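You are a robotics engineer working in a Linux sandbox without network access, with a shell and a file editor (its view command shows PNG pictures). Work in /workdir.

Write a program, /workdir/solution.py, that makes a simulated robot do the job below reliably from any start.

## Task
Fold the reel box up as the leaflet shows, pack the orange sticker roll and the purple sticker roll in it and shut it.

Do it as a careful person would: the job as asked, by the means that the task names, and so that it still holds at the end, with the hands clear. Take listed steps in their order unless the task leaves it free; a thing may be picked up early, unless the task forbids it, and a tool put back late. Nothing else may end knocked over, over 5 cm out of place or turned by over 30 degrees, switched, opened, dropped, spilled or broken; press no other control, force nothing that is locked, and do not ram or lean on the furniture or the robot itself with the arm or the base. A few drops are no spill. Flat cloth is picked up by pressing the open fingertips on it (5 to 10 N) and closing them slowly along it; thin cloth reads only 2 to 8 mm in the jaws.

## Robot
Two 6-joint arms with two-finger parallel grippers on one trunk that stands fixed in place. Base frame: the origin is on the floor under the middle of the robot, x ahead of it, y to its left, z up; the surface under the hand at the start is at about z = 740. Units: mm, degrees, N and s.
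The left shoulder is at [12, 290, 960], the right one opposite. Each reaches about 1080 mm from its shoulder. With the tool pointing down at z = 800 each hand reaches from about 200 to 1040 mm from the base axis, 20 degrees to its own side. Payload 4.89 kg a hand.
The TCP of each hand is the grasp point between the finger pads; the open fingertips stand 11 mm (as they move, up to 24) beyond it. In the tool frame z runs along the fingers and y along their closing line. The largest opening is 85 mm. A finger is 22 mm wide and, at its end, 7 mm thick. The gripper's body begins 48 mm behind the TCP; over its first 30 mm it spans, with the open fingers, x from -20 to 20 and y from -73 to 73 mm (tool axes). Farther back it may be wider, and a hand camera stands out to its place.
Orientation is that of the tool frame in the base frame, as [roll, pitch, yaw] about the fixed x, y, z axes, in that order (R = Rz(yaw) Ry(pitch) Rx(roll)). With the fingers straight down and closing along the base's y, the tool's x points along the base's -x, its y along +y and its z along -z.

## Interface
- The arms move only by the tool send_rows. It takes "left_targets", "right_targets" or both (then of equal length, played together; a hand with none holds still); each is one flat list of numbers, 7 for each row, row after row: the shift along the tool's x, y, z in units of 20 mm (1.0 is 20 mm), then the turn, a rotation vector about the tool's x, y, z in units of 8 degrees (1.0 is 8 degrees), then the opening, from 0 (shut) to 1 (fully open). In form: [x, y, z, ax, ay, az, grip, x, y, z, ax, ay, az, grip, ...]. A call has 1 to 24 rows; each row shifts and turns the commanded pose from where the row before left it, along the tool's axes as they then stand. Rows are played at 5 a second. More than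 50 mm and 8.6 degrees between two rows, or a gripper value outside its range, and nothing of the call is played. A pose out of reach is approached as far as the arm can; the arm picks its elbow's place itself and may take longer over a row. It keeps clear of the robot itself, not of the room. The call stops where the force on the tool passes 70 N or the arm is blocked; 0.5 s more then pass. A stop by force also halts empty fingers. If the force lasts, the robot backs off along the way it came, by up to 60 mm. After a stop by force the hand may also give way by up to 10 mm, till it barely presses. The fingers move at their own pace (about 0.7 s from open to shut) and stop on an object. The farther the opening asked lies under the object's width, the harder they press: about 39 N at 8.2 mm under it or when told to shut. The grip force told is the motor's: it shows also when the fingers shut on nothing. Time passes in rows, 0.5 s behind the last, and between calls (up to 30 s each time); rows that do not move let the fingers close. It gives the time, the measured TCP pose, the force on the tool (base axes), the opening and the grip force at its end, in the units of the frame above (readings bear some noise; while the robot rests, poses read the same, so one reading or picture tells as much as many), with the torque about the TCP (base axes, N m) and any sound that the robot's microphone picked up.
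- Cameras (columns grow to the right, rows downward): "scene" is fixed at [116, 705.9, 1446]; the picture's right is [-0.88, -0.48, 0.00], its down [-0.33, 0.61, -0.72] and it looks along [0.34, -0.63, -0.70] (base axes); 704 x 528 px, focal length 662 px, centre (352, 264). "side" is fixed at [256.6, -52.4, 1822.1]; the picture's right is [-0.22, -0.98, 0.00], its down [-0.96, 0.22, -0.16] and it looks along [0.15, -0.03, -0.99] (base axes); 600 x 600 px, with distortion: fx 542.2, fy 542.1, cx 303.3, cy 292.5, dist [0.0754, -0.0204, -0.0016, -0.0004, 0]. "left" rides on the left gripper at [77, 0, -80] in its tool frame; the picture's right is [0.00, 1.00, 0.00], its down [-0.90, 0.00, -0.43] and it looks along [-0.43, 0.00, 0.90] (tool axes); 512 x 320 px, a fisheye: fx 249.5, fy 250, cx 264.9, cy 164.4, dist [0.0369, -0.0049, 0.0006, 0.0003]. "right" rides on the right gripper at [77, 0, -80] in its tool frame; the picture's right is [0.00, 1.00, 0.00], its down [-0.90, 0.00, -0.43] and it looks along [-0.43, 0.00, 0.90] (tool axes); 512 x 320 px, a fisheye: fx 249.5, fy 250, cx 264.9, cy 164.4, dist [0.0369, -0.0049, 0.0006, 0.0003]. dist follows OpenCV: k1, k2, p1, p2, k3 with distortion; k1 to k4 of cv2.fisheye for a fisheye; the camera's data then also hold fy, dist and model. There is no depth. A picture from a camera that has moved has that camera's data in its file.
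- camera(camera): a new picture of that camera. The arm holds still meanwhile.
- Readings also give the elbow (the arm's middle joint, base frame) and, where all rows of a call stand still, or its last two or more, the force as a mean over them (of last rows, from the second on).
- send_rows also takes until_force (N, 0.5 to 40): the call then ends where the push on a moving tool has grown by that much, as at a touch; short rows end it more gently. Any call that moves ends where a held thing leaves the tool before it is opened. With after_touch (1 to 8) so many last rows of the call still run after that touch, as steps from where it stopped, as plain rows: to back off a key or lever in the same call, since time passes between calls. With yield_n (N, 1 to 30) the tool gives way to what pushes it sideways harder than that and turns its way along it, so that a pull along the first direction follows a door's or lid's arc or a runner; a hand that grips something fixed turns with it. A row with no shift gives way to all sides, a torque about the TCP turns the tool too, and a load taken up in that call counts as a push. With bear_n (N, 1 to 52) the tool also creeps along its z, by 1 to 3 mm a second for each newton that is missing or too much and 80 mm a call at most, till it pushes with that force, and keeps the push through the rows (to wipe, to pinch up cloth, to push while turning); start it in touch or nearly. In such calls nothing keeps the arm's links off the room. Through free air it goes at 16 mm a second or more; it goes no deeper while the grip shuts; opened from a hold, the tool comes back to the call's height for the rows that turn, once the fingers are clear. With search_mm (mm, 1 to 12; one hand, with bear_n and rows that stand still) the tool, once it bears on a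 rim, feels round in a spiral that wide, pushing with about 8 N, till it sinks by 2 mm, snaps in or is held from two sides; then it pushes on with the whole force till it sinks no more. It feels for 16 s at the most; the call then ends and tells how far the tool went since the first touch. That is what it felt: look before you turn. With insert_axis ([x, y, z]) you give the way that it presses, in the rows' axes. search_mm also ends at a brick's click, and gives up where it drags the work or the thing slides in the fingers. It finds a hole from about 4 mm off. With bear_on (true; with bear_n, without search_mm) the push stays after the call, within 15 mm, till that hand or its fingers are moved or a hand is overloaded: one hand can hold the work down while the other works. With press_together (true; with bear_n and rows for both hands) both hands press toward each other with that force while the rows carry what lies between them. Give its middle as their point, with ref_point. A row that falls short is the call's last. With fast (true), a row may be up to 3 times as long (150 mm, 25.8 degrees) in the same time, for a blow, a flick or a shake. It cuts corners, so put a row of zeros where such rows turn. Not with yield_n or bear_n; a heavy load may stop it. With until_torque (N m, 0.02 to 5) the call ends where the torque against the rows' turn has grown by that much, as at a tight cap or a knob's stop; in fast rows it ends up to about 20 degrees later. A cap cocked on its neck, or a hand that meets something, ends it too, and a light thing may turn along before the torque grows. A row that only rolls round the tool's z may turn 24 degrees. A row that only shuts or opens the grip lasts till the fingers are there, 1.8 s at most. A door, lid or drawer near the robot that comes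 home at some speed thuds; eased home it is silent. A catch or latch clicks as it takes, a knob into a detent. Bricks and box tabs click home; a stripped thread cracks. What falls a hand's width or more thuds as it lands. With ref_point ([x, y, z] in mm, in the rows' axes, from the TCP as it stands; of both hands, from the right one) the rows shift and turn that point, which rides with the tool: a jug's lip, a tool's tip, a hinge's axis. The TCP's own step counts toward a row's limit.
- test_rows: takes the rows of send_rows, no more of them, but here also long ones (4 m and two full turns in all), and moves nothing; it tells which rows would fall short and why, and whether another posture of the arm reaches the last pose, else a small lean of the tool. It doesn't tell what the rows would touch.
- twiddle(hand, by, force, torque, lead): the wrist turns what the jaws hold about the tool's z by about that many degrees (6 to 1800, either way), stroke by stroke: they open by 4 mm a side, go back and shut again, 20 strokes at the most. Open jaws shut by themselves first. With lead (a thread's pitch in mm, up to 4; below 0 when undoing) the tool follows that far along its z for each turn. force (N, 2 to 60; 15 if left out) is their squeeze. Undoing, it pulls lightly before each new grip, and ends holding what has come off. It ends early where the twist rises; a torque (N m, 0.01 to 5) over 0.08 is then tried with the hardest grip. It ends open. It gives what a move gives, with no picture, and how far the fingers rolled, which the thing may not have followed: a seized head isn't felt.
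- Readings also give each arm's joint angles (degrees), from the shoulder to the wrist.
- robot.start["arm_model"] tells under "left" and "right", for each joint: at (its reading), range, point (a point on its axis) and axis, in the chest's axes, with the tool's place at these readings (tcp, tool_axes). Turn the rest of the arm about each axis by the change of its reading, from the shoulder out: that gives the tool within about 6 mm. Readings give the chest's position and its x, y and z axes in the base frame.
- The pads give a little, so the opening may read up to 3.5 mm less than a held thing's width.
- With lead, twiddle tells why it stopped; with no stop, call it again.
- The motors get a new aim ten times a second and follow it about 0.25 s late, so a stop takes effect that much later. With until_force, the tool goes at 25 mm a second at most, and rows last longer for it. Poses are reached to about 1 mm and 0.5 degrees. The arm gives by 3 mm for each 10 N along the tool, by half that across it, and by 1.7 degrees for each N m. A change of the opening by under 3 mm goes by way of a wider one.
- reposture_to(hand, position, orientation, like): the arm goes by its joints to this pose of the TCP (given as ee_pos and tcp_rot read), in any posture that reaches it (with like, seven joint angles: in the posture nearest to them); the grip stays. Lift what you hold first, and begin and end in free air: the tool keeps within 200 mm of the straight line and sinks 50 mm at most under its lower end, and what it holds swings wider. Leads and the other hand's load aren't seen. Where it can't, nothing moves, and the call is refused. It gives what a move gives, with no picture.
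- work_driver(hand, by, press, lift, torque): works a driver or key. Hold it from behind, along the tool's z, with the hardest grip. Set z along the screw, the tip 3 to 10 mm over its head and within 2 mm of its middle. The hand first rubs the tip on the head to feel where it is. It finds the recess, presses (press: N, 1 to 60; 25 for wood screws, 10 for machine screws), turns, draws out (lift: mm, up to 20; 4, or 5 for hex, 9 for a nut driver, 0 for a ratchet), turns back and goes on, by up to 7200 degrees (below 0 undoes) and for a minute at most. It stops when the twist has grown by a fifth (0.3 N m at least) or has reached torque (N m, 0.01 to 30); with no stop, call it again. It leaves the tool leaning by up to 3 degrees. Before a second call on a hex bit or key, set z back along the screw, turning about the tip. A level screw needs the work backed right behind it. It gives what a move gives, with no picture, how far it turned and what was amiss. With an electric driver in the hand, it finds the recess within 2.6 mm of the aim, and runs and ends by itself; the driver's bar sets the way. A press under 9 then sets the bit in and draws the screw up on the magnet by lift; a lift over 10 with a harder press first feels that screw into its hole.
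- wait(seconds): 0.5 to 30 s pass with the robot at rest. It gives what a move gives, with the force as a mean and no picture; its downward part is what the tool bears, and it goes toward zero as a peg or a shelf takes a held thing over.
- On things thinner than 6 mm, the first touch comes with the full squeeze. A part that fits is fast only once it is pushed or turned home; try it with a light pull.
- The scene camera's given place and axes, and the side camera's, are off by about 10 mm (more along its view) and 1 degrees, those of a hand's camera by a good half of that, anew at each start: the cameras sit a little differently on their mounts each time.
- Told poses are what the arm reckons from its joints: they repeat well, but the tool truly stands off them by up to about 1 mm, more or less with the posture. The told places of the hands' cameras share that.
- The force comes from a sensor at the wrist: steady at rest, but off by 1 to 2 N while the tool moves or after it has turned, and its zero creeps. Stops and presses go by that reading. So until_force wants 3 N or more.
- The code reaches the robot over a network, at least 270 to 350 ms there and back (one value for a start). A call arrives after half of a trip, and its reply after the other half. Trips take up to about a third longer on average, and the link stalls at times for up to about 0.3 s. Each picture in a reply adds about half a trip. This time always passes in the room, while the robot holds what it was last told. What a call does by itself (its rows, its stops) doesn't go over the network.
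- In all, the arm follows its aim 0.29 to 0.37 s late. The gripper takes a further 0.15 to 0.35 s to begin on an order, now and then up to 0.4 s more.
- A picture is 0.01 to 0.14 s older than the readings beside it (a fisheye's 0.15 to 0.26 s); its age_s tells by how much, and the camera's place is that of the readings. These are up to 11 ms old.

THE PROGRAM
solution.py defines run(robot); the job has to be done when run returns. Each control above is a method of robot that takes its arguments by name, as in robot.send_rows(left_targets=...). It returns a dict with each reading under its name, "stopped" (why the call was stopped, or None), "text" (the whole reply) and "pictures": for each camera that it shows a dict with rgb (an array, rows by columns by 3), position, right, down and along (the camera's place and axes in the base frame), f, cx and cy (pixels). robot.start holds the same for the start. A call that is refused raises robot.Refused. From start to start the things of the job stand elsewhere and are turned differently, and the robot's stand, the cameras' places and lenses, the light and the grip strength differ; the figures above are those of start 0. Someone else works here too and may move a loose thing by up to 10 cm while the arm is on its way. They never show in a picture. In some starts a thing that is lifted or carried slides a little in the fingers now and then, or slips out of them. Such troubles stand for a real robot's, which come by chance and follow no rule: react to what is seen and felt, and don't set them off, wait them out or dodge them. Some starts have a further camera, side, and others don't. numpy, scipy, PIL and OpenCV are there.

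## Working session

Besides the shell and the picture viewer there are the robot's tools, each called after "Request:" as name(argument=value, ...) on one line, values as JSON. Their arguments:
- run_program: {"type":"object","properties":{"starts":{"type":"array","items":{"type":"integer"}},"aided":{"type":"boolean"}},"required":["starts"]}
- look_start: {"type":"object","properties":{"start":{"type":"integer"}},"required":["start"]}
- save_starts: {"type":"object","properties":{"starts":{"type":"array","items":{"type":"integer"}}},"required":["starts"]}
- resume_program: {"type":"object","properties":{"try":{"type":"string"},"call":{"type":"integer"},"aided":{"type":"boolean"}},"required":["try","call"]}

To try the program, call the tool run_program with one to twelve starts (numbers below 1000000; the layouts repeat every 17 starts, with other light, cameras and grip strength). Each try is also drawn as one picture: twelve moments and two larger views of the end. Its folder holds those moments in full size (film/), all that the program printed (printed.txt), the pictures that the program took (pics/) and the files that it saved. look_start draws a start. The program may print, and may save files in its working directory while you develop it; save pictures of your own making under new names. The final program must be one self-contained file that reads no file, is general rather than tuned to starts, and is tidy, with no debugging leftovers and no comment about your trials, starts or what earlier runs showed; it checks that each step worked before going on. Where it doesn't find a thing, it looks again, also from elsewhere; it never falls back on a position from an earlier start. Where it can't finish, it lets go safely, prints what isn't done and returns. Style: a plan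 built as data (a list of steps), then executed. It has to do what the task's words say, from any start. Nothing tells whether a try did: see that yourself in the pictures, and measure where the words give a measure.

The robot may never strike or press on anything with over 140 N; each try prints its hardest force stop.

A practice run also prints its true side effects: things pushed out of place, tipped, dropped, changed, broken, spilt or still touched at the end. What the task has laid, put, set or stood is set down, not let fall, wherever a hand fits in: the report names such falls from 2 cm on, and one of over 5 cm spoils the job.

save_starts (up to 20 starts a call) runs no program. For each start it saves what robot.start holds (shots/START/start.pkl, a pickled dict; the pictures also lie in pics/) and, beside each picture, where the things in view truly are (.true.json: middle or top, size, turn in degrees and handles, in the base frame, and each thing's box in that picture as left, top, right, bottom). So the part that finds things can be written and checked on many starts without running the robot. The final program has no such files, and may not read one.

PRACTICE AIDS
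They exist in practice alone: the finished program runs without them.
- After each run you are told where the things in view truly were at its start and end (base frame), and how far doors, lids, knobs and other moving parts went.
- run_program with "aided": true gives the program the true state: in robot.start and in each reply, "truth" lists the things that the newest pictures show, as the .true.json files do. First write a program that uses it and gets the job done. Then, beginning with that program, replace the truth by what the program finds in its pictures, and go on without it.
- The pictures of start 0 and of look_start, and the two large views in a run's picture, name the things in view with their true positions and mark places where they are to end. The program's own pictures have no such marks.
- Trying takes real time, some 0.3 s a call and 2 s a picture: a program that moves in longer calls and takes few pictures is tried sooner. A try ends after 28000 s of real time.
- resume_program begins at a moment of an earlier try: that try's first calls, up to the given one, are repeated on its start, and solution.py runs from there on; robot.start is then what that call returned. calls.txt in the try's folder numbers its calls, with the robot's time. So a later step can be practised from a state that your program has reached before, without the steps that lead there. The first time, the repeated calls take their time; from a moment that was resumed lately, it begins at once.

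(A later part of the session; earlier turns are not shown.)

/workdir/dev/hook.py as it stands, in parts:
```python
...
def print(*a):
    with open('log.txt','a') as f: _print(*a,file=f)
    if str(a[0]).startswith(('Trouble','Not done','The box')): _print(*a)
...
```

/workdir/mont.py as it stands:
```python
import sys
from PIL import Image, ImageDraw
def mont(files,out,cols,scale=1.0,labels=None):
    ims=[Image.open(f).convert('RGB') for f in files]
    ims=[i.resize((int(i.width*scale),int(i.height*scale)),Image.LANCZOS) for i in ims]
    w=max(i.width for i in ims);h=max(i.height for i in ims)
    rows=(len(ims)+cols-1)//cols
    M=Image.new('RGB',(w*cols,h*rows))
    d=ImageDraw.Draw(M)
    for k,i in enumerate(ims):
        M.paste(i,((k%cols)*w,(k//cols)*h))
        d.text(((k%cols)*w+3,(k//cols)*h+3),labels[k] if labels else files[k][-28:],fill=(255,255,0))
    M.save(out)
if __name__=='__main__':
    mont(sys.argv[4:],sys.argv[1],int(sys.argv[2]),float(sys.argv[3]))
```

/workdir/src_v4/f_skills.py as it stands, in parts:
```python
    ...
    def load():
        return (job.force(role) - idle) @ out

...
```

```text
Done: fold in the near back ear
Done: fold in the far front ear
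Done: set the far side upright
Done: set the near side upright
Done: lift the front wall off the table
Done: fold up the front wall
Done: roll the inner wall over and click its tabs in
Done: lift the back wall off the table
Done: stand the back wall up
Done: fold in the far wing
Trouble with 'fold in the near wing': the near wing stands at 81 degrees
Trouble with 'fold in the near wing': the near wing stands at 81 degrees
Done: fold in the near wing
Done: fold in the flap
Done: pack the orange roll
Done: pack the purple roll
Done: see that both rolls lie well in the box
Done: shut the lid
The box is folded, packed and shut.

start 207: the program ran to its end; ended at 822 s after 370 calls; force stops 0; side effects: none; picture: runs/079_start207/film.png
truly, at the start (base frame, mm): reel box middle [506.0, 256.0, 741.0], turned 5.0 degrees; sticker roll middle [448.0, 1.0, 750.0], turned 171.0 degrees; reel box inside top [506.0, 257.0, 743.0], turned 5.0 degrees; sticker roll middle [474.0, -110.0, 750.0], turned 41.0 degrees; reel box right back ear middle [595.0, 366.0, 741.0], turned to 0.0 degrees (shut 90.0, open 0.0); reel box back wall middle [498.0, 358.0, 741.0], turned to -0.0 degrees (shut 90.0, open 0.0); reel box right side middle [604.0, 263.0, 741.0], turned to -0.0 degrees (shut 90.0, open 0.0); reel box right lid wing middle [577.0, 466.0, 741.0], turned to 0.0 degrees (shut 90.0, open 0.0); reel box lid middle [490.0, 456.0, 741.0], turned to 0.0 degrees (shut 90.0, open 0.0); reel box left back ear middle [400.0, 350.0, 741.0], turned to 0.0 degrees (shut 90.0, open 0.0); reel box right front ear middle [612.0, 159.0, 741.0], turned to -0.0 degrees (shut 90.0, open 0.0); reel box inner wall middle [519.0, 98.0, 741.0], turned to 0.0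 degrees (shut 90.0, open 0.0); reel box left lid wing middle [402.0, 452.0, 741.0], turned to 0.0 degrees (shut 90.0, open 0.0); reel box left side middle [408.0, 248.0, 741.0], turned to -0.0 degrees (shut 90.0, open 0.0); reel box front wall middle [514.0, 153.0, 741.0], turned to -0.0 degrees (shut 90.0, open 0.0); reel box lid flap middle [482.0, 549.0, 741.0], turned to 0.0 degrees (shut 90.0, open 0.0)
truly, at the end (base frame, mm): reel box middle [498.0, 235.0, 741.0], turned -7.0 degrees; sticker roll middle [528.0, 244.0, 753.0], turned 165.0 degrees; reel box inside top [498.0, 236.0, 743.0], turned -7.0 degrees; sticker roll middle [470.0, 227.0, 753.0], turned 33.0 degrees; reel box wall top middle [489.0, 159.0, 790.0], turned to 84.1 degrees (shut 90.0, open 0.0); reel box lid flap middle [490.0, 167.0, 771.0], turned to 87.2 degrees (shut 90.0, open 0.0); reel box lid middle [499.0, 242.0, 790.0], turned to 92.4 degrees (shut 90.0, open 0.0); reel box inner wall middle [489.0, 163.0, 766.0], turned to 95.0 degrees (shut 90.0, open 0.0); reel box front wall middle [488.0, 156.0, 766.0], turned to 89.4 degrees (shut 90.0, open 0.0); reel box left front ear middle [445.0, 165.0, 765.0], turned to 89.6 degrees (shut 90.0, open 0.0); reel box right front ear middle [533.0, 154.0, 765.0], turned to 89.6 degrees (shut 90.0, open 0.0); reel box left lid wing middle [432.0, 247.0, 772.0], turned to 97.0 degrees (shut 90.0, open 0.0); reel box right lid wing middle [566.0, 230.0, 771.0], turned to 95.1 degrees (shut 90.0, open 0.0); reel box back wall middle [508.0, 314.0, 766.0], turned to 87.4 degrees (shut 90.0, open 0.0); reel box left side middle [425.0, 244.0, 766.0], turned to 91.5 degrees (shut 90.0, open 0.0); reel box right side middle [571.0, 226.0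, 766.0], turned to 91.6 degrees (shut 90.0, open 0.0)
truly, parts that move: reel box right back ear turns from 90 (shut) to 0 (open) degrees: 0 at the start, -75.1 to 158.9 on the way, 89.5 at the end; reel box back wall turns from 90 (shut) to 0 (open) degrees: -0 at the start, -0.1 to 90.6 on the way, 87.4 at the end; reel box right side turns from 90 (shut) to 0 (open) degrees: -0 at the start, -0 to 159.7 on the way, 91.6 at the end; reel box right lid wing turns from 90 (shut) to 0 (open) degrees: 0 at the start, 0 to 160.5 on the way, 95.1 at the end; reel box lid turns from 90 (shut) to 0 (open) degrees: 0 at the start, -5.4 to 92.4 on the way, 92.4 at the end; reel box left back ear turns from 90 (shut) to 0 (open) degrees: 0 at the start, -74.1 to 158.1 on the way, 89.5 at the end; reel box right front ear turns from 90 (shut) to 0 (open) degrees: -0 at the start, -75.1 to 159.3 on the way, 89.6 at the end; reel box inner wall turns from 90 (shut) to 0 (open) degrees: 0 at the start, 0 to 108.8 on the way, 95 at the end
Done: find the blank and the rolls
Done: fold up the far side
Done: fold up the near side
Done: fold in the far front ear
Done: fold in the near front ear
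Done: fold in the far back ear
Done: fold in the near back ear
Done: set the far side upright
Done: set the near side upright
Done: lift the front wall off the table
Done: fold up the front wall
Done: roll the inner wall over and click its tabs in
Done: lift the back wall off the table
Done: stand the back wall up
Done: fold in the near wing
Done: fold in the far wing
Done: fold in the flap
Done: pack the orange roll
Done: pack the purple roll
Done: see that both rolls lie well in the box
Done: shut the lid
The box is folded, packed and shut.

start 209: the program ran to its end; ended at 828 s after 386 calls; force stops 0; side effects: none; picture: runs/079_start209/film.png
truly, at the start (base frame, mm): reel box middle [696.0, 158.0, 741.0], turned -41.0 degrees; sticker roll middle [451.0, 8.0, 750.0], turned 138.0 degrees; reel box inside top [697.0, 159.0, 743.0], turned -41.0 degrees; sticker roll middle [745.0, -85.0, 750.0], turned -108.0 degrees; reel box left back ear middle [689.0, 300.0, 741.0], turned to 0.0 degrees (shut 90.0, open 0.0); reel box left side middle [622.0, 222.0, 741.0], turned to -0.0 degrees (shut 90.0, open 0.0); reel box left lid wing middle [764.0, 370.0, 741.0], turned to 0.0 degrees (shut 90.0, open 0.0); reel box back wall middle [764.0, 236.0, 741.0], turned to -0.0 degrees (shut 90.0, open 0.0); reel box left front ear middle [553.0, 143.0, 741.0], turned to -0.0 degrees (shut 90.0, open 0.0); reel box lid middle [828.0, 310.0, 741.0], turned to 0.0 degrees (shut 90.0, open 0.0); reel box right front ear middle [702.0, 15.0, 741.0], turned to -0.0 degrees (shut 90.0, open 0.0); reel box inner wall middle [593.0, 39.0, 741.0], turned to 0.0 degrees (shut 90.0, open 0.0); reel box wall top middle [611.0, 59.0, 741.0], turned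 to -0.0 degrees (shut 90.0, open 0.0); reel box front wall middle [629.0, 80.0, 741.0], turned to -0.0 degrees (shut 90.0, open 0.0); reel box lid flap middle [889.0, 381.0, 741.0], turned to 0.0 degrees (shut 90.0, open 0.0); reel box right back ear middle [838.0, 172.0, 741.0], turned to 0.0 degrees (shut 90.0, open 0.0)
truly, at the end (base frame, mm): reel box middle [648.0, 139.0, 741.0], turned -29.0 degrees; sticker roll middle [680.0, 136.0, 753.0], turned 110.0 degrees; reel box inside top [649.0, 141.0, 743.0], turned -29.0 degrees; sticker roll middle [620.0, 143.0, 753.0], turned -133.0 degrees; reel box wall top middle [611.0, 73.0, 790.0], turned to 82.3 degrees (shut 90.0, open 0.0); reel box lid middle [652.0, 146.0, 788.0], turned to 93.3 degrees (shut 90.0, open 0.0); reel box lid flap middle [615.0, 80.0, 768.0], turned to 86.3 degrees (shut 90.0, open 0.0); reel box inner wall middle [613.0, 77.0, 767.0], turned to 96.8 degrees (shut 90.0, open 0.0); reel box front wall middle [609.0, 70.0, 766.0], turned to 89.5 degrees (shut 90.0, open 0.0); reel box left front ear middle [573.0, 95.0, 765.0], turned to 89.6 degrees (shut 90.0, open 0.0); reel box right front ear middle [650.0, 52.0, 765.0], turned to 89.6 degrees (shut 90.0, open 0.0); reel box left lid wing middle [591.0, 176.0, 770.0], turned to 95.7 degrees (shut 90.0, open 0.0); reel box right lid wing middle [709.0, 110.0, 770.0], turned to 96.6 degrees (shut 90.0, open 0.0); reel box back wall middle [688.0, 209.0, 766.0], turned to 87.4 degrees (shut 90.0, open 0.0); reel box left side middle [584.0, 175.0, 766.0], turned to 91.5 degrees (shut 90.0, open 0.0); reel box right side middle [712.0, 104.0, 766.0], turned to 91.5 degrees (shut 90.0, open 0.0)
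truly, parts that move: reel box left back ear turns from 90 (shut) to 0 (open) degrees: 0 at the start, -74.1 to 157.6 on the way, 89.5 at the end; reel box left side turns from 90 (shut) to 0 (open) degrees: -0 at the start, -0 to 159.4 on the way, 91.5 at the end; reel box left lid wing turns from 90 (shut) to 0 (open) degrees: 0 at the start, -0.3 to 161.5 on the way, 95.7 at the end; reel box back wall turns from 90 (shut) to 0 (open) degrees: -0 at the start, -0.1 to 90.6 on the way, 87.4 at the end; reel box left front ear turns from 90 (shut) to 0 (open) degrees: -0 at the start, -74.2 to 159.7 on the way, 89.6 at the end; reel box lid turns from 90 (shut) to 0 (open) degrees: 0 at the start, -5.1 to 93.3 on the way, 93.3 at the end; reel box right front ear turns from 90 (shut) to 0 (open) degrees: -0 at the start, -72.9 to 155.9 on the way, 89.6 at the end; reel box inner wall turns from 90 (shut) to 0 (open) degrees: 0 at the start, 0 to 108.9 on the way, 96.8 at the end
Done: find the blank and the rolls
Done: fold up the far side
Done: fold up the near side
Done: fold in the far front ear
Done: fold in the near front ear
Done: fold in the far back ear
Done: fold in the near back ear
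Done: set the far side upright
Done: set the near side upright
Done: lift the front wall off the table
Done: fold up the front wall
Done: roll the inner wall over and click its tabs in
Done: lift the back wall off the table
Done: stand the back wall up
Done: fold in the far wing
Done: fold in the near wing
Done: fold in the flap
Done: pack the orange roll
Trouble with 'pack the purple roll': the fingers have missed the purple roll
Done: pack the purple roll
Done: see that both rolls lie well in the box
Done: shut the lid
The box is folded, packed and shut.

start 208: the program ran to its end; ended at 862 s after 383 calls; force stops 0; side effects: none; picture: runs/079_start208/film.png
truly, at the start (base frame, mm): reel box middle [730.0, 169.0, 741.0], turned -62.0 degrees; sticker roll middle [498.0, -54.0, 750.0], turned 141.0 degrees; reel box inside top [731.0, 170.0, 743.0], turned -62.0 degrees; sticker roll middle [636.0, -109.0, 750.0], turned 105.0 degrees; reel box left side middle [683.0, 256.0, 741.0], turned to -0.0 degrees (shut 90.0, open 0.0); reel box left front ear middle [591.0, 206.0, 741.0], turned to -0.0 degrees (shut 90.0, open 0.0); reel box left back ear middle [773.0, 304.0, 741.0], turned to 0.0 degrees (shut 90.0, open 0.0); reel box front wall middle [639.0, 120.0, 741.0], turned to -0.0 degrees (shut 90.0, open 0.0); reel box back wall middle [821.0, 219.0, 741.0], turned to -0.0 degrees (shut 90.0, open 0.0); reel box wall top middle [615.0, 107.0, 741.0], turned to -0.0 degrees (shut 90.0, open 0.0); reel box right front ear middle [684.0, 33.0, 741.0], turned to -0.0 degrees (shut 90.0, open 0.0); reel box inner wall middle [591.0, 94.0, 741.0], turned to 0.0 degrees (shut 90.0, open 0.0); reel box left lid wing middle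 [868.0, 344.0, 741.0], turned to 0.0 degrees (shut 90.0, open 0.0); reel box right side middle [777.0, 83.0, 741.0], turned to -0.0 degrees (shut 90.0, open 0.0); reel box lid middle [907.0, 265.0, 741.0], turned to 0.0 degrees (shut 90.0, open 0.0); reel box right back ear middle [867.0, 132.0, 741.0], turned to 0.0 degrees (shut 90.0, open 0.0)
truly, at the end (base frame, mm): reel box middle [653.0, 118.0, 741.0], turned -29.0 degrees; sticker roll middle [683.0, 117.0, 753.0], turned 112.0 degrees; reel box inside top [654.0, 120.0, 743.0], turned -29.0 degrees; sticker roll middle [622.0, 121.0, 753.0], turned 76.0 degrees; reel box wall top middle [616.0, 52.0, 790.0], turned to 85.8 degrees (shut 90.0, open 0.0); reel box lid flap middle [620.0, 59.0, 770.0], turned to 86.9 degrees (shut 90.0, open 0.0); reel box lid middle [656.0, 124.0, 789.0], turned to 92.7 degrees (shut 90.0, open 0.0); reel box inner wall middle [618.0, 55.0, 766.0], turned to 93.3 degrees (shut 90.0, open 0.0); reel box front wall middle [614.0, 49.0, 766.0], turned to 89.4 degrees (shut 90.0, open 0.0); reel box left front ear middle [577.0, 74.0, 765.0], turned to 89.6 degrees (shut 90.0, open 0.0); reel box right front ear middle [655.0, 30.0, 765.0], turned to 89.6 degrees (shut 90.0, open 0.0); reel box left lid wing middle [597.0, 154.0, 771.0], turned to 98.3 degrees (shut 90.0, open 0.0); reel box right lid wing middle [714.0, 89.0, 771.0], turned to 97.5 degrees (shut 90.0, open 0.0); reel box left side middle [589.0, 154.0, 766.0], turned to 91.5 degrees (shut 90.0, open 0.0); reel box right side middle [717.0, 82.0, 766.0], turned to 91.5 degrees (shut 90.0, open 0.0); reel box back wall middle [692.0, 188.0, 766.0], turned to 87.4 degrees (shut 90.0, open 0.0)
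truly, parts that move: reel box left side turns from 90 (shut) to 0 (open) degrees: -0 at the start, -0 to 159.5 on the way, 91.5 at the end; reel box left front ear turns from 90 (shut) to 0 (open) degrees: -0 at the start, -74.5 to 168.2 on the way, 89.6 at the end; reel box left back ear turns from 90 (shut) to 0 (open) degrees: 0 at the start, -74.4 to 159.8 on the way, 89.5 at the end; reel box front wall turns from 90 (shut) to 0 (open) degrees: -0 at the start, -0.2 to 91.1 on the way, 89.4 at the end; reel box back wall turns from 90 (shut) to 0 (open) degrees: -0 at the start, -0.8 to 90.6 on the way, 87.4 at the end; reel box wall top turns from 90 (shut) to 0 (open) degrees: -0 at the start, -0.3 to 98.4 on the way, 85.8 at the end; reel box right front ear turns from 90 (shut) to 0 (open) degrees: -0 at the start, -74.4 to 159.2 on the way, 89.6 at the end; reel box inner wall turns from 90 (shut) to 0 (open) degrees: 0 at the start, 0 to 109.6 on the way, 93.3 at the end
Done: find the blank and the rolls
Done: fold up the far side
Done: fold up the near side
Done: fold in the far back ear
Done: fold in the near back ear
Done: fold in the far front ear
Done: fold in the near front ear
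Done: set the far side upright
Done: set the near side upright
Done: lift the front wall off the table
Done: fold up the front wall
Done: roll the inner wall over and click its tabs in
Done: lift the back wall off the table
Done: stand the back wall up
Done: fold in the far wing
Done: fold in the near wing
Done: fold in the flap
Done: pack the orange roll
Done: pack the purple roll
Done: see that both rolls lie well in the box
Done: shut the lid
The box is folded, packed and shut.

start 210: the program ran to its end; ended at 850 s after 370 calls; force stops 0; side effects: none; picture: runs/079_start210/film.png
truly, at the start (base frame, mm): reel box middle [727.0, 91.0, 741.0], turned -169.0 degrees; sticker roll middle [533.0, 25.0, 750.0], turned 76.0 degrees; reel box inside top [727.0, 90.0, 743.0], turned -169.0 degrees; sticker roll middle [595.0, -106.0, 750.0], turned 57.0 degrees; reel box right front ear middle [611.0, 177.0, 741.0], turned to -0.0 degrees (shut 90.0, open 0.0); reel box inner wall middle [698.0, 246.0, 741.0], turned to 0.0 degrees (shut 90.0, open 0.0); reel box wall top middle [703.0, 220.0, 741.0], turned to -0.0 degrees (shut 90.0, open 0.0); reel box front wall middle [708.0, 193.0, 741.0], turned to -0.0 degrees (shut 90.0, open 0.0); reel box right side middle [630.0, 73.0, 741.0], turned to -0.0 degrees (shut 90.0, open 0.0); reel box left front ear middle [804.0, 213.0, 741.0], turned to -0.0 degrees (shut 90.0, open 0.0); reel box right lid wing middle [678.0, -126.0, 741.0], turned to 0.0 degrees (shut 90.0, open 0.0); reel box right back ear middle [650.0, -28.0, 741.0], turned to 0.0 degrees (shut 90.0, open 0.0); reel box left side middle [823.0, 110.0, 741.0], turned to -0.0 degrees (shut 90.0, open 0.0); reel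 box back wall middle [746.0, -10.0, 741.0], turned to -0.0 degrees (shut 90.0, open 0.0); reel box lid flap middle [781.0, -198.0, 741.0], turned to 0.0 degrees (shut 90.0, open 0.0); reel box lid middle [764.0, -106.0, 741.0], turned to 0.0 degrees (shut 90.0, open 0.0)
truly, at the end (base frame, mm): reel box middle [717.0, 119.0, 741.0], turned -156.0 degrees; sticker roll middle [746.0, 120.0, 753.0], turned 99.0 degrees; reel box inside top [717.0, 118.0, 743.0], turned -156.0 degrees; sticker roll middle [688.0, 119.0, 753.0], turned 81.0 degrees; reel box wall top middle [685.0, 188.0, 790.0], turned to 86.4 degrees (shut 90.0, open 0.0); reel box lid middle [719.0, 113.0, 789.0], turned to 93.2 degrees (shut 90.0, open 0.0); reel box lid flap middle [689.0, 181.0, 768.0], turned to 86.5 degrees (shut 90.0, open 0.0); reel box front wall middle [684.0, 191.0, 766.0], turned to 89.4 degrees (shut 90.0, open 0.0); reel box inner wall middle [687.0, 185.0, 766.0], turned to 92.7 degrees (shut 90.0, open 0.0); reel box right front ear middle [645.0, 170.0, 765.0], turned to 89.6 degrees (shut 90.0, open 0.0); reel box left front ear middle [725.0, 207.0, 765.0], turned to 89.6 degrees (shut 90.0, open 0.0); reel box right lid wing middle [656.0, 87.0, 770.0], turned to 94.9 degrees (shut 90.0, open 0.0); reel box left lid wing middle [780.0, 143.0, 770.0], turned to 94.9 degrees (shut 90.0, open 0.0); reel box back wall middle [750.0, 46.0, 766.0], turned to 87.4 degrees (shut 90.0, open 0.0); reel box right side middle [649.0, 89.0, 766.0], turned to 90.9 degrees (shut 90.0, open 0.0); reel box left side middle [783.0, 149.0, 766.0], turned to 91.4 degrees (shut 90.0, open 0.0)
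truly, parts that move: reel box right front ear turns from 90 (shut) to 0 (open) degrees: -0 at the start, -72.2 to 158.6 on the way, 89.6 at the end; reel box inner wall turns from 90 (shut) to 0 (open) degrees: 0 at the start, 0 to 108.8 on the way, 92.7 at the end; reel box wall top turns from 90 (shut) to 0 (open) degrees: -0 at the start, -0.2 to 98.4 on the way, 86.4 at the end; reel box front wall turns from 90 (shut) to 0 (open) degrees: -0 at the start, -0.5 to 90.9 on the way, 89.4 at the end; reel box right side turns from 90 (shut) to 0 (open) degrees: -0 at the start, -0 to 158.8 on the way, 90.9 at the end; reel box left front ear turns from 90 (shut) to 0 (open) degrees: -0 at the start, -72.1 to 157.9 on the way, 89.6 at the end; reel box right lid wing turns from 90 (shut) to 0 (open) degrees: 0 at the start, 0 to 159.9 on the way, 94.9 at the end; reel box right back ear turns from 90 (shut) to 0 (open) degrees: 0 at the start, -72.1 to 157.6 on the way, 89.5 at the end
Done: find the blank and the rolls
Done: fold up the far side
Done: fold up the near side
Done: fold in the far front ear
Done: fold in the near front ear
Done: fold in the near back ear
Done: fold in the far back ear
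Done: set the far side upright
Done: set the near side upright
Done: lift the front wall off the table
Done: fold up the front wall
Done: roll the inner wall over and click its tabs in
Done: lift the back wall off the table
Done: stand the back wall up
Done: fold in the far wing
Done: fold in the near wing
Done: fold in the flap
Done: pack the orange roll
Done: pack the purple roll
Done: see that both rolls lie well in the box
Done: shut the lid
The box is folded, packed and shut.

start 205: the program ran to its end; ended at 808 s after 371 calls; force stops 0; side effects: none; picture: runs/079_start205/film.png
truly, at the start (base frame, mm): reel box middle [403.0, 109.0, 741.0], turned 8.0 degrees; sticker roll middle [658.0, -12.0, 750.0], turned -95.0 degrees; reel box inside top [402.0, 111.0, 743.0], turned 8.0 degrees; sticker roll middle [421.0, -157.0, 750.0], turned -146.0 degrees; leaflet middle [753.0, 296.0, 873.0], turned -93.0 degrees; reel box right lid wing middle [461.0, 324.0, 741.0], turned to 0.0 degrees (shut 90.0, open 0.0); reel box right back ear middle [485.0, 224.0, 741.0], turned to 0.0 degrees (shut 90.0, open 0.0); reel box lid middle [374.0, 308.0, 741.0], turned to 0.0 degrees (shut 90.0, open 0.0); reel box back wall middle [388.0, 211.0, 741.0], turned to -0.0 degrees (shut 90.0, open 0.0); reel box right side middle [500.0, 123.0, 741.0], turned to -0.0 degrees (shut 90.0, open 0.0); reel box lid flap middle [361.0, 401.0, 741.0], turned to 0.0 degrees (shut 90.0, open 0.0); reel box left lid wing middle [287.0, 299.0, 741.0], turned to 0.0 degrees (shut 90.0, open 0.0); reel box left back ear middle [291.0, 197.0, 741.0], turned to 0.0 degrees (shut 90.0, open 0.0); reel box right front ear middle [515.0, 19.0, 741.0],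 turned to -0.0 degrees (shut 90.0, open 0.0); reel box inner wall middle [425.0, -47.0, 741.0], turned to 0.0 degrees (shut 90.0, open 0.0); reel box left side middle [306.0, 95.0, 741.0], turned to -0.0 degrees (shut 90.0, open 0.0)
truly, at the end (base frame, mm): reel box middle [442.0, 112.0, 741.0], turned 0.0 degrees; sticker roll middle [470.0, 127.0, 753.0], turned -95.0 degrees; reel box inside top [442.0, 114.0, 743.0], turned 0.0 degrees; sticker roll middle [415.0, 102.0, 753.0], turned -146.0 degrees; reel box wall top middle [442.0, 36.0, 790.0], turned to 88.4 degrees (shut 90.0, open 0.0); reel box lid middle [442.0, 119.0, 788.0], turned to 93.6 degrees (shut 90.0, open 0.0); reel box lid flap middle [442.0, 44.0, 767.0], turned to 86.0 degrees (shut 90.0, open 0.0); reel box front wall middle [442.0, 33.0, 766.0], turned to 89.4 degrees (shut 90.0, open 0.0); reel box inner wall middle [442.0, 40.0, 766.0], turned to 90.8 degrees (shut 90.0, open 0.0); reel box left front ear middle [397.0, 36.0, 765.0], turned to 89.6 degrees (shut 90.0, open 0.0); reel box right front ear middle [486.0, 36.0, 765.0], turned to 89.6 degrees (shut 90.0, open 0.0); reel box left lid wing middle [374.0, 117.0, 770.0], turned to 95.4 degrees (shut 90.0, open 0.0); reel box right lid wing middle [509.0, 116.0, 770.0], turned to 95.6 degrees (shut 90.0, open 0.0); reel box back wall middle [442.0, 192.0, 766.0], turned to 87.5 degrees (shut 90.0, open 0.0); reel box left side middle [368.0, 112.0, 766.0], turned to 91.1 degrees (shut 90.0, open 0.0); reel box right side middle [515.0, 112.0, 766.0], turned to 91.5 degrees (shut 90.0, open 0.0)
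truly, parts that move: reel box right lid wing turns from 90 (shut) to 0 (open) degrees: 0 at the start, 0 to 161.2 on the way, 95.6 at the end; reel box right back ear turns from 90 (shut) to 0 (open) degrees: 0 at the start, -73.1 to 157.7 on the way, 89.5 at the end; reel box lid turns from 90 (shut) to 0 (open) degrees: 0 at the start, -2.3 to 93.6 on the way, 93.6 at the end; reel box back wall turns from 90 (shut) to 0 (open) degrees: -0 at the start, -0.1 to 90.5 on the way, 87.5 at the end; reel box right side turns from 90 (shut) to 0 (open) degrees: -0 at the start, -0 to 159.1 on the way, 91.5 at the end; reel box lid flap turns from 90 (shut) to 0 (open) degrees: 0 at the start, 0 to 99.3 on the way, 86 at the end; reel box left lid wing turns from 90 (shut) to 0 (open) degrees: 0 at the start, -0.1 to 160.9 on the way, 95.4 at the end; reel box left back ear turns from 90 (shut) to 0 (open) degrees: 0 at the start, -75.1 to 157.9 on the way, 89.5 at the end
Done: find the blank and the rolls
Done: fold up the far side
Done: fold up the near side
Done: fold in the far front ear
Done: fold in the near front ear
Done: fold in the far back ear
Done: fold in the near back ear
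Done: set the far side upright
Done: set the near side upright
Done: lift the front wall off the table
Done: fold up the front wall
Done: roll the inner wall over and click its tabs in
Done: lift the back wall off the table
Done: stand the back wall up
Done: fold in the far wing
Done: fold in the near wing
Done: fold in the flap
Done: pack the orange roll
Done: pack the purple roll
Done: see that both rolls lie well in the box
Done: shut the lid
The box is folded, packed and shut.

start 211: the program ran to its end; ended at 801 s after 356 calls; force stops 0; side effects: none; picture: runs/079_start211/film.png
truly, at the start (base frame, mm): reel box middle [437.0, 64.0, 741.0], turned 9.0 degrees; sticker roll middle [389.0, -202.0, 750.0], turned 72.0 degrees; reel box inside top [437.0, 65.0, 743.0], turned 9.0 degrees; sticker roll middle [595.0, -358.0, 750.0], turned 42.0 degrees; reel box right side middle [534.0, 79.0, 741.0], turned to -0.0 degrees (shut 90.0, open 0.0); reel box right front ear middle [550.0, -25.0, 741.0], turned to -0.0 degrees (shut 90.0, open 0.0); reel box right back ear middle [519.0, 180.0, 741.0], turned to 0.0 degrees (shut 90.0, open 0.0); reel box front wall middle [453.0, -38.0, 741.0], turned to -0.0 degrees (shut 90.0, open 0.0); reel box back wall middle [422.0, 166.0, 741.0], turned to -0.0 degrees (shut 90.0, open 0.0); reel box wall top middle [457.0, -65.0, 741.0], turned to -0.0 degrees (shut 90.0, open 0.0); leaflet middle [830.0, -30.0, 873.0], turned -86.0 degrees; reel box inner wall middle [462.0, -92.0, 741.0], turned to 0.0 degrees (shut 90.0, open 0.0); reel box right lid wing middle [493.0, 279.0, 741.0], turned to 0.0 degrees (shut 90.0, open 0.0); reel box left side middle [340.0, 49.0, 741.0], turned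 to -0.0 degrees (shut 90.0, open 0.0); reel box lid middle [407.0, 263.0, 741.0], turned to 0.0 degrees (shut 90.0, open 0.0); reel box left front ear middle [357.0, -55.0, 741.0], turned to -0.0 degrees (shut 90.0, open 0.0)
truly, at the end (base frame, mm): reel box middle [447.0, 66.0, 741.0], turned 9.0 degrees; sticker roll middle [472.0, 83.0, 753.0], turned 81.0 degrees; reel box inside top [447.0, 68.0, 743.0], turned 9.0 degrees; sticker roll middle [422.0, 50.0, 753.0], turned 50.0 degrees; reel box wall top middle [459.0, -9.0, 790.0], turned to 87.5 degrees (shut 90.0, open 0.0); reel box front wall middle [459.0, -13.0, 766.0], turned to 89.4 degrees (shut 90.0, open 0.0); reel box lid middle [446.0, 73.0, 787.0], turned to 94.5 degrees (shut 90.0, open 0.0); reel box inner wall middle [458.0, -5.0, 766.0], turned to 91.7 degrees (shut 90.0, open 0.0); reel box lid flap middle [457.0, -1.0, 765.0], turned to 85.1 degrees (shut 90.0, open 0.0); reel box left front ear middle [415.0, -16.0, 765.0], turned to 89.6 degrees (shut 90.0, open 0.0); reel box right front ear middle [502.0, -2.0, 765.0], turned to 89.6 degrees (shut 90.0, open 0.0); reel box back wall middle [434.0, 145.0, 766.0], turned to 87.5 degrees (shut 90.0, open 0.0); reel box left lid wing middle [379.0, 60.0, 768.0], turned to 94.8 degrees (shut 90.0, open 0.0); reel box right lid wing middle [513.0, 81.0, 768.0], turned to 95.1 degrees (shut 90.0, open 0.0); reel box left side middle [374.0, 54.0, 766.0], turned to 91.5 degrees (shut 90.0, open 0.0); reel box right side middle [519.0, 77.0, 766.0], turned to 91.5 degrees (shut 90.0, open 0.0)
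truly, parts that move: reel box right side turns from 90 (shut) to 0 (open) degrees: -0 at the start, -0 to 158.7 on the way, 91.5 at the end; reel box right front ear turns from 90 (shut) to 0 (open) degrees: -0 at the start, -71.8 to 157.4 on the way, 89.6 at the end; reel box right back ear turns from 90 (shut) to 0 (open) degrees: 0 at the start, -71.7 to 156.4 on the way, 89.5 at the end; reel box front wall turns from 90 (shut) to 0 (open) degrees: -0 at the start, -0.8 to 90.8 on the way, 89.4 at the end; reel box back wall turns from 90 (shut) to 0 (open) degrees: -0 at the start, -0.1 to 90.6 on the way, 87.5 at the end; reel box wall top turns from 90 (shut) to 0 (open) degrees: -0 at the start, -0.3 to 98.6 on the way, 87.5 at the end; reel box inner wall turns from 90 (shut) to 0 (open) degrees: 0 at the start, 0 to 110.1 on the way, 91.7 at the end; reel box right lid wing turns from 90 (shut) to 0 (open) degrees: 0 at the start, -1.9 to 160.3 on the way, 95.1 at the end
Done: find the blank and the rolls
Done: fold up the far side
Done: fold up the near side
Done: fold in the far front ear
Done: fold in the near front ear
Done: fold in the far back ear
Done: fold in the near back ear
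Done: set the far side upright
Done: set the near side upright
Done: lift the front wall off the table
Done: fold up the front wall
Done: roll the inner wall over and click its tabs in
Done: lift the back wall off the table
Done: stand the back wall up
Done: fold in the far wing
Done: fold in the near wing
Done: fold in the flap
Done: pack the orange roll
Done: pack the purple roll
Done: see that both rolls lie well in the box
Done: shut the lid
The box is folded, packed and shut.

start 213: the program ran to its end; ended at 810 s after 370 calls; force stops 0; side effects: none; picture: runs/079_start213/film.png
truly, at the start (base frame, mm): reel box middle [406.0, 164.0, 741.0], turned 23.0 degrees; sticker roll middle [410.0, -84.0, 750.0], turned 114.0 degrees; reel box inside top [405.0, 165.0, 743.0], turned 23.0 degrees; sticker roll middle [499.0, -171.0, 750.0], turned 121.0 degrees; leaflet middle [787.0, 222.0, 873.0], turned -85.0 degrees; reel box inner wall middle [468.0, 19.0, 741.0], turned to -0.0 degrees (shut 90.0, open 0.0); reel box wall top middle [457.0, 44.0, 741.0], turned to -0.0 degrees (shut 90.0, open 0.0); reel box front wall middle [446.0, 69.0, 741.0], turned to -0.0 degrees (shut 90.0, open 0.0); reel box right back ear middle [456.0, 297.0, 741.0], turned to 0.0 degrees (shut 90.0, open 0.0); reel box right lid wing middle [407.0, 386.0, 741.0], turned to 0.0 degrees (shut 90.0, open 0.0); reel box left front ear middle [357.0, 29.0, 741.0], turned to -0.0 degrees (shut 90.0, open 0.0); reel box right front ear middle [537.0, 106.0, 741.0], turned to -0.0 degrees (shut 90.0, open 0.0); reel box right side middle [496.0, 202.0, 741.0], turned to -0.0 degrees (shut 90.0, open 0.0)
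truly, at the end (base frame, mm): reel box middle [468.0, 169.0, 741.0], turned 18.0 degrees; sticker roll middle [489.0, 190.0, 753.0], turned 132.0 degrees; reel box inside top [467.0, 170.0, 743.0], turned 18.0 degrees; sticker roll middle [446.0, 149.0, 753.0], turned 139.0 degrees; reel box wall top middle [491.0, 96.0, 790.0], turned to 88.1 degrees (shut 90.0, open 0.0); reel box lid middle [465.0, 175.0, 788.0], turned to 93.3 degrees (shut 90.0, open 0.0); reel box lid flap middle [489.0, 104.0, 768.0], turned to 86.3 degrees (shut 90.0, open 0.0); reel box front wall middle [492.0, 93.0, 766.0], turned to 89.4 degrees (shut 90.0, open 0.0); reel box inner wall middle [490.0, 100.0, 766.0], turned to 91.0 degrees (shut 90.0, open 0.0); reel box left front ear middle [449.0, 83.0, 765.0], turned to 89.6 degrees (shut 90.0, open 0.0); reel box right front ear middle [533.0, 110.0, 765.0], turned to 89.6 degrees (shut 90.0, open 0.0); reel box left lid wing middle [402.0, 152.0, 770.0], turned to 96.8 degrees (shut 90.0, open 0.0); reel box right lid wing middle [531.0, 194.0, 770.0], turned to 95.3 degrees (shut 90.0, open 0.0); reel box back wall middle [442.0, 245.0, 766.0], turned to 87.4 degrees (shut 90.0, open 0.0); reel box left side middle [398.0, 146.0, 766.0], turned to 91.3 degrees (shut 90.0, open 0.0); reel box right side middle [537.0, 192.0, 766.0], turned to 91.5 degrees (shut 90.0, open 0.0)
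truly, parts that move: reel box inner wall turns from 90 (shut) to 0 (open) degrees: -0 at the start, -0 to 107.8 on the way, 91 at the end; reel box wall top turns from 90 (shut) to 0 (open) degrees: -0 at the start, -0.3 to 97.6 on the way, 88.1 at the end; reel box front wall turns from 90 (shut) to 0 (open) degrees: -0 at the start, -0.5 to 90.9 on the way, 89.4 at the end; reel box right back ear turns from 90 (shut) to 0 (open) degrees: 0 at the start, -74.6 to 157.5 on the way, 89.5 at the end; reel box right lid wing turns from 90 (shut) to 0 (open) degrees: 0 at the start, -0.4 to 160.6 on the way, 95.3 at the end; reel box left front ear turns from 90 (shut) to 0 (open) degrees: -0 at the start, -74.5 to 164.3 on the way, 89.6 at the end; reel box right front ear turns from 90 (shut) to 0 (open) degrees: -0 at the start, -74.7 to 156 on the way, 89.6 at the end; reel box right side turns from 90 (shut) to 0 (open) degrees: -0 at the start, -0 to 159.6 on the way, 91.5 at the end
Done: find the blank and the rolls
Done: fold up the far side
Done: fold up the near side
Done: fold in the far back ear
Done: fold in the near back ear
Done: fold in the far front ear
Done: fold in the near front ear
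Done: set the far side upright
Done: set the near side upright
Done: lift the front wall off the table
Done: fold up the front wall
Done: roll the inner wall over and click its tabs in
Done: lift the back wall off the table
Done: stand the back wall up
Done: fold in the far wing
Done: fold in the near wing
Done: fold in the flap
Done: pack the orange roll
Done: pack the purple roll
Done: see that both rolls lie well in the box
Done: shut the lid
The box is folded, packed and shut.
```

View /workdir/runs/079_start209/film.png

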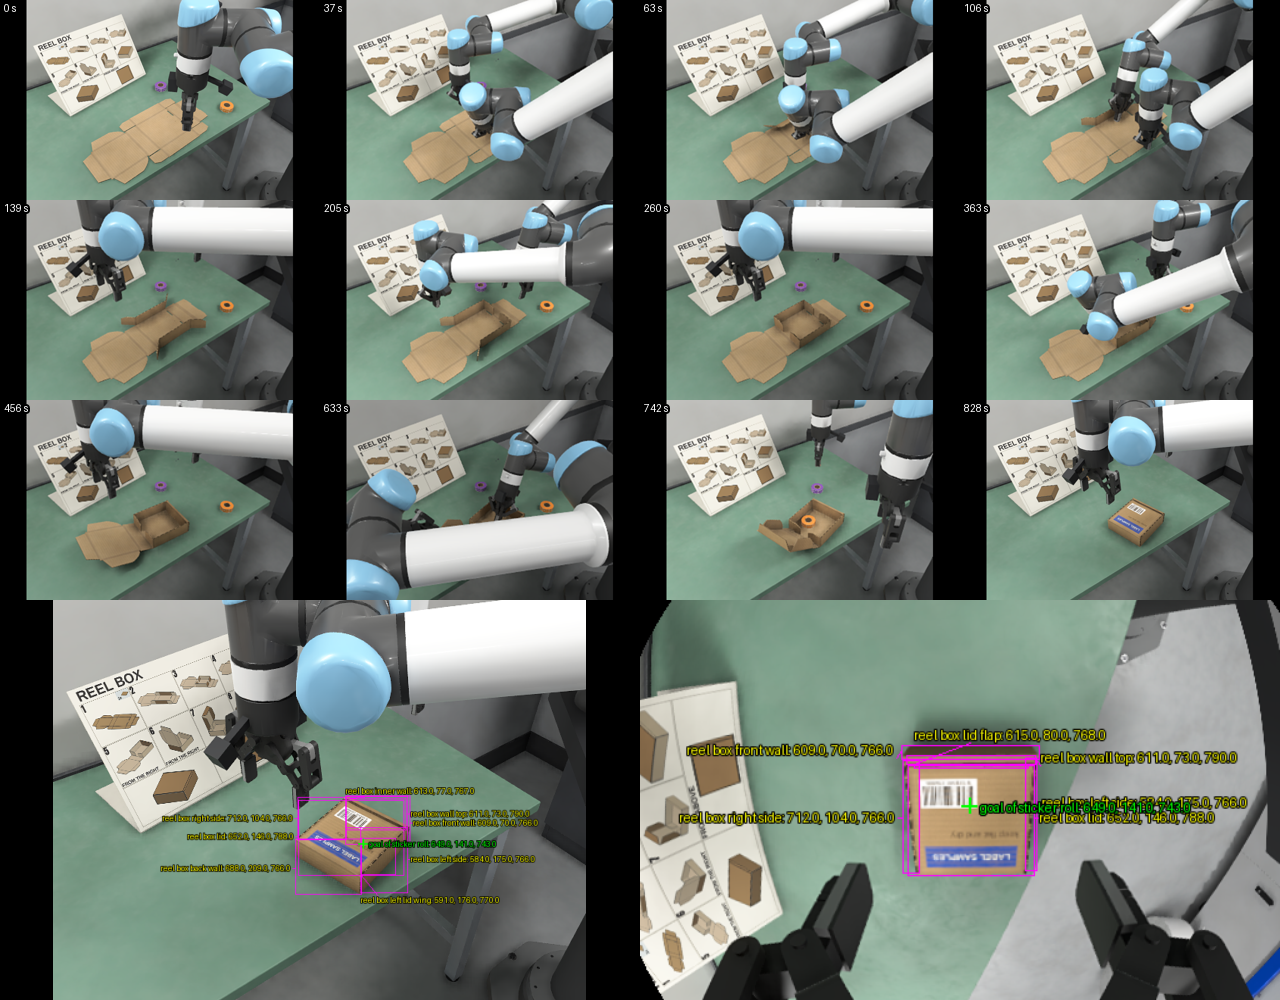

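```bash
cd /workdir && ls runs/079_start209 && ls runs/079_start209/pics | tail -40 && grep -n "" runs/079_start209/calls.txt | sed -n 315,375p | cut -c1-200
```

```text
calls.txt
film
film.png
pics
printed.txt
solution.py
337_left.json
337_left.png
351_left.json
351_left.png
352_right.json
352_right.png
358_left.json
358_left.png
361_left.json
361_left.png
366_left.json
366_left.png
374_left.json
374_left.png
375_right.json
375_right.png
380_right.json
380_right.png
383_right.json
383_right.png
389_left.json
389_left.png
390_right.json
390_right.png
396_right.json
396_right.png
399_right.json
399_right.png
404_right.json
404_right.png
411_left.json
411_left.png
412_right.json
412_right.png
415_left.json
415_left.png
436_left.json
436_left.png
437_right.json
437_right.png
315:315 680.6 s send_rows
316:316 683.5 s send_rows
317:317 687.6 s send_rows
318:318 688.9 s wait
319:319 689.2 s camera
320:320 692.3 s send_rows
321:321 695.1 s send_rows
322:322 697.4 s send_rows
323:323 699.1 s send_rows
324:324 702.5 s send_rows
325:325 703.8 s wait
326:326 704.1 s camera
327:327 704.5 s camera
328:328 708.9 s send_rows
329:329 710.2 s wait
330:330 713.6 s send_rows
331:331 714.9 s wait
332:332 715.2 s camera
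333:333 716.9 s send_rows
334:334 718.2 s wait
335:335 718.5 s camera
336:336 721.8 s send_rows
337:337 725.0 s send_rows
338:338 727.3 s send_rows
339:339 731.2 s send_rows
340:340 732.5 s wait
341:341 732.8 s camera
342:342 733.3 s camera
343:343 737.7 s send_rows
344:344 739.0 s wait
345:345 742.3 s send_rows
346:346 743.6 s wait
347:347 743.9 s camera
348:348 745.6 s send_rows
349:349 746.9 s wait
350:350 747.2 s camera
351:351 750.6 s send_rows
352:352 753.5 s send_rows
353:353 757.4 s send_rows
354:354 758.7 s wait
355:355 759.0 s camera
356:356 762.1 s send_rows
357:357 764.6 s send_rows
358:358 767.0 s send_rows
359:359 768.7 s send_rows
360:360 772.7 s send_rows
361:361 774.0 s wait
362:362 774.3 s camera
363:363 774.7 s camera
364:364 777.0 s send_rows
365:365 778.3 s wait
366:366 778.6 s camera
367:367 781.0 s send_rows
368:368 782.8 s send_rows
369:369 785.0 s send_rows
370:370 790.5 s send_rows
371:371 797.1 s send_rows
372:372 799.2 s send_rows
373:373 801.5 s send_rows
374:374 803.5 s send_rows
375:375 806.2 s send_rows
```

```bash
cd /workdir && python3 mont.py /tmp/m1.png 2 1.0 runs/079_start209/pics/380_right.png runs/079_start209/pics/383_right.png runs/079_start209/pics/390_right.png runs/079_start209/pics/399_right.png; ls runs/079_start209/film; ls runs/079_start206/pics | grep png | tail -40 | tr '\n' ' '; ls runs/079_start206/film
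```

```text
00_0s.png
01_37s.png
02_63s.png
03_106s.png
04_139s.png
05_205s.png
06_260s.png
07_363s.png
08_456s.png
09_633s.png
10_742s.png
11_828s.png
255_right.png 259_left.png 277_left.png 278_right.png 281_left.png 296_left.png 297_right.png 301_left.png 316_left.png 317_right.png 320_left.png 335_left.png 336_right.png 339_left.png 340_right.png 344_left.png 359_left.png 360_right.png 363_left.png 364_right.png 367_left.png 382_left.png 383_right.png 386_left.png 400_left.png 401_right.png 406_right.png 409_right.png 415_right.png 422_left.png 423_right.png 428_right.png 434_right.png 437_right.png 443_right.png 450_left.png 451_right.png 454_left.png 474_left.png 475_right.png 00_0s.png
01_32s.png
02_77s.png
03_102s.png
04_152s.png
05_217s.png
06_307s.png
07_426s.png
08_595s.png
09_697s.png
10_823s.png
11_948s.png
```

View /tmp/m1.png

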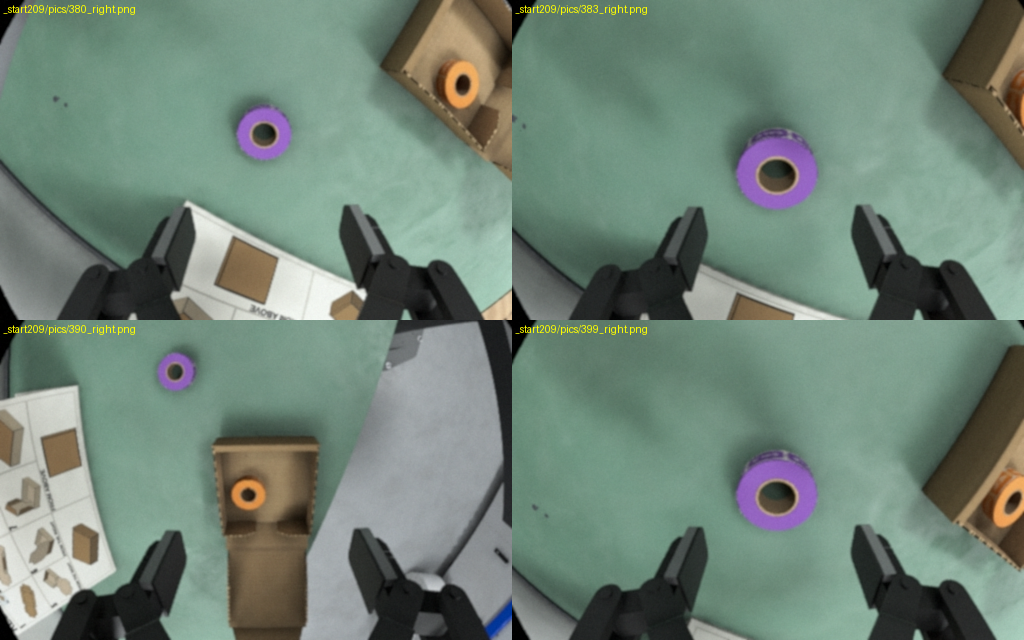

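```bash
cd /workdir && python3 - <<'E'
import json
for n in ('383','399'):
    print(json.load(open(f'runs/079_start209/pics/{n}_right.json'))['position'])
E
R=runs/079_start206/pics; python3 mont.py /tmp/m1.png 2 1.0 $R/316_left.png $R/317_right.png $R/335_left.png $R/336_right.png $R/359_left.png $R/360_right.png $R/382_left.png $R/383_right.png
```

```text
[668.6, -84.0, 900.8]
[590.6, -81.5, 900.1]
```

View /tmp/m1.png

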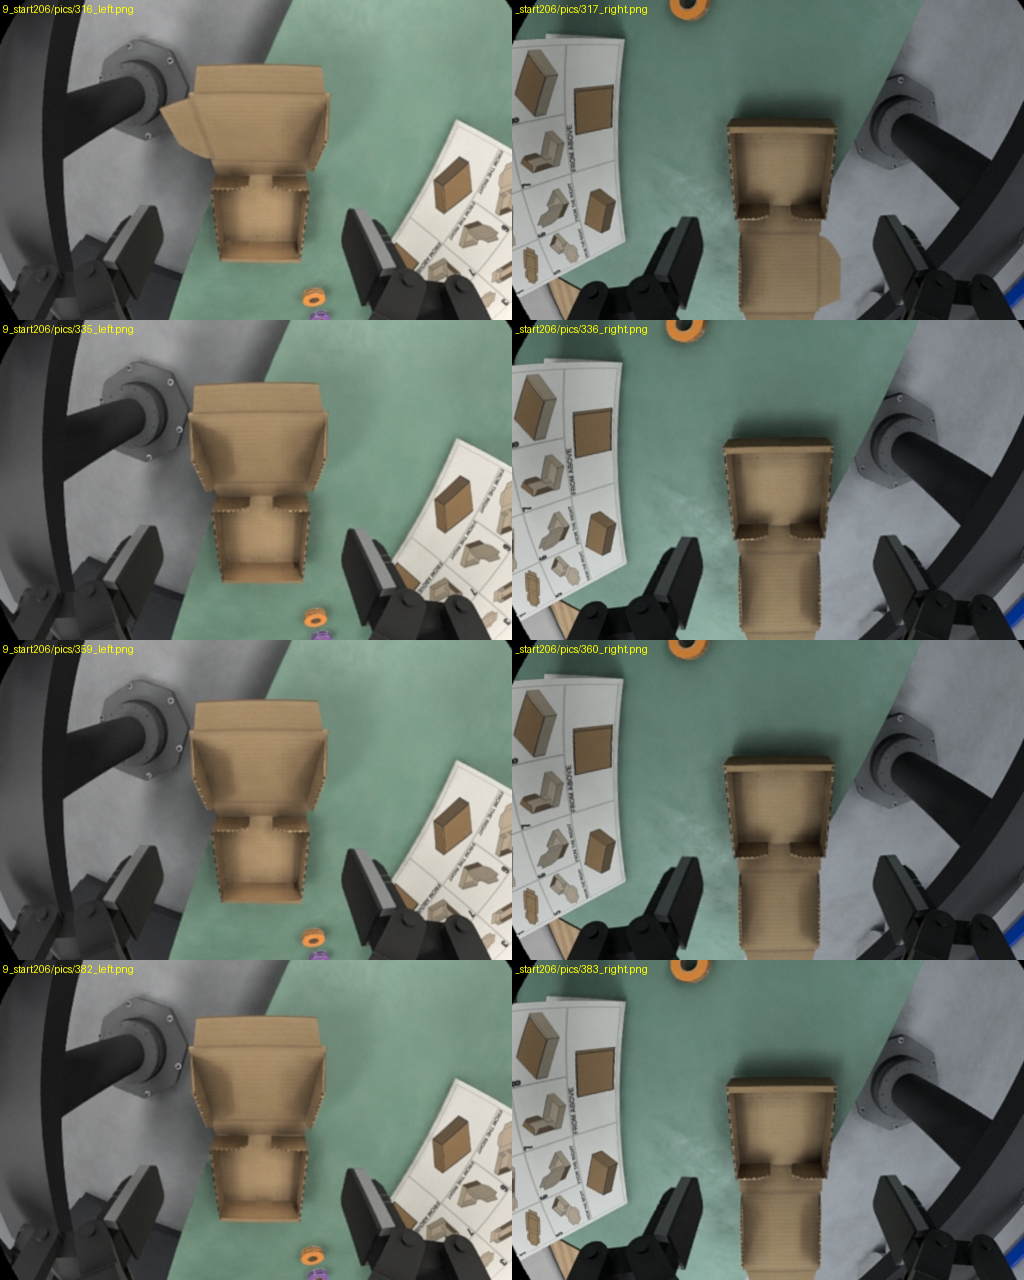

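```bash
cd /workdir && ls dev && cat dev/off*.py 2>/dev/null | head -60; cat runs/079_start206/pics/335_left.json; ls runs/079_start206/pics | grep png | head -24 | tr '\n' ' '
```

```text
base.py
cal.py
cal2.py
d1.py
data.py
e1.py
e10.py
e11.py
e12.py
e13.py
e2.py
e3.py
e4.py
e5.py
e6.py
e7.py
e8.py
e9.py
from12.py
hook.py
inject.py
once.py
ops.py
ops2.py
ops3.py
p1.py
split.py
verbose.py
x1.py
x2.py
x3.py
{"position": [475.4, 364.0, 1111.5], "right": [0.928, 0.3726, -0.0034], "down": [0.338, -0.838, 0.4283], "along": [0.1567, -0.3986, -0.9037], "f": 249.5, "cx": 264.9, "cy": 164.4, "fy": 250.0, "dist": [0.0369, -0.0049, 0.0006, 0.0003], "model": "fisheye", "age_s": 0.207}000_left.png 000_right.png 000_scene.png 000_side.png 004_left.png 005_right.png 009_left.png 010_right.png 015_left.png 016_right.png 020_left.png 021_right.png 025_left.png 026_right.png 030_left.png 058_left.png 059_right.png 063_right.png 091_left.png 092_right.png 096_right.png 108_left.png 109_right.png 113_left.png 
```

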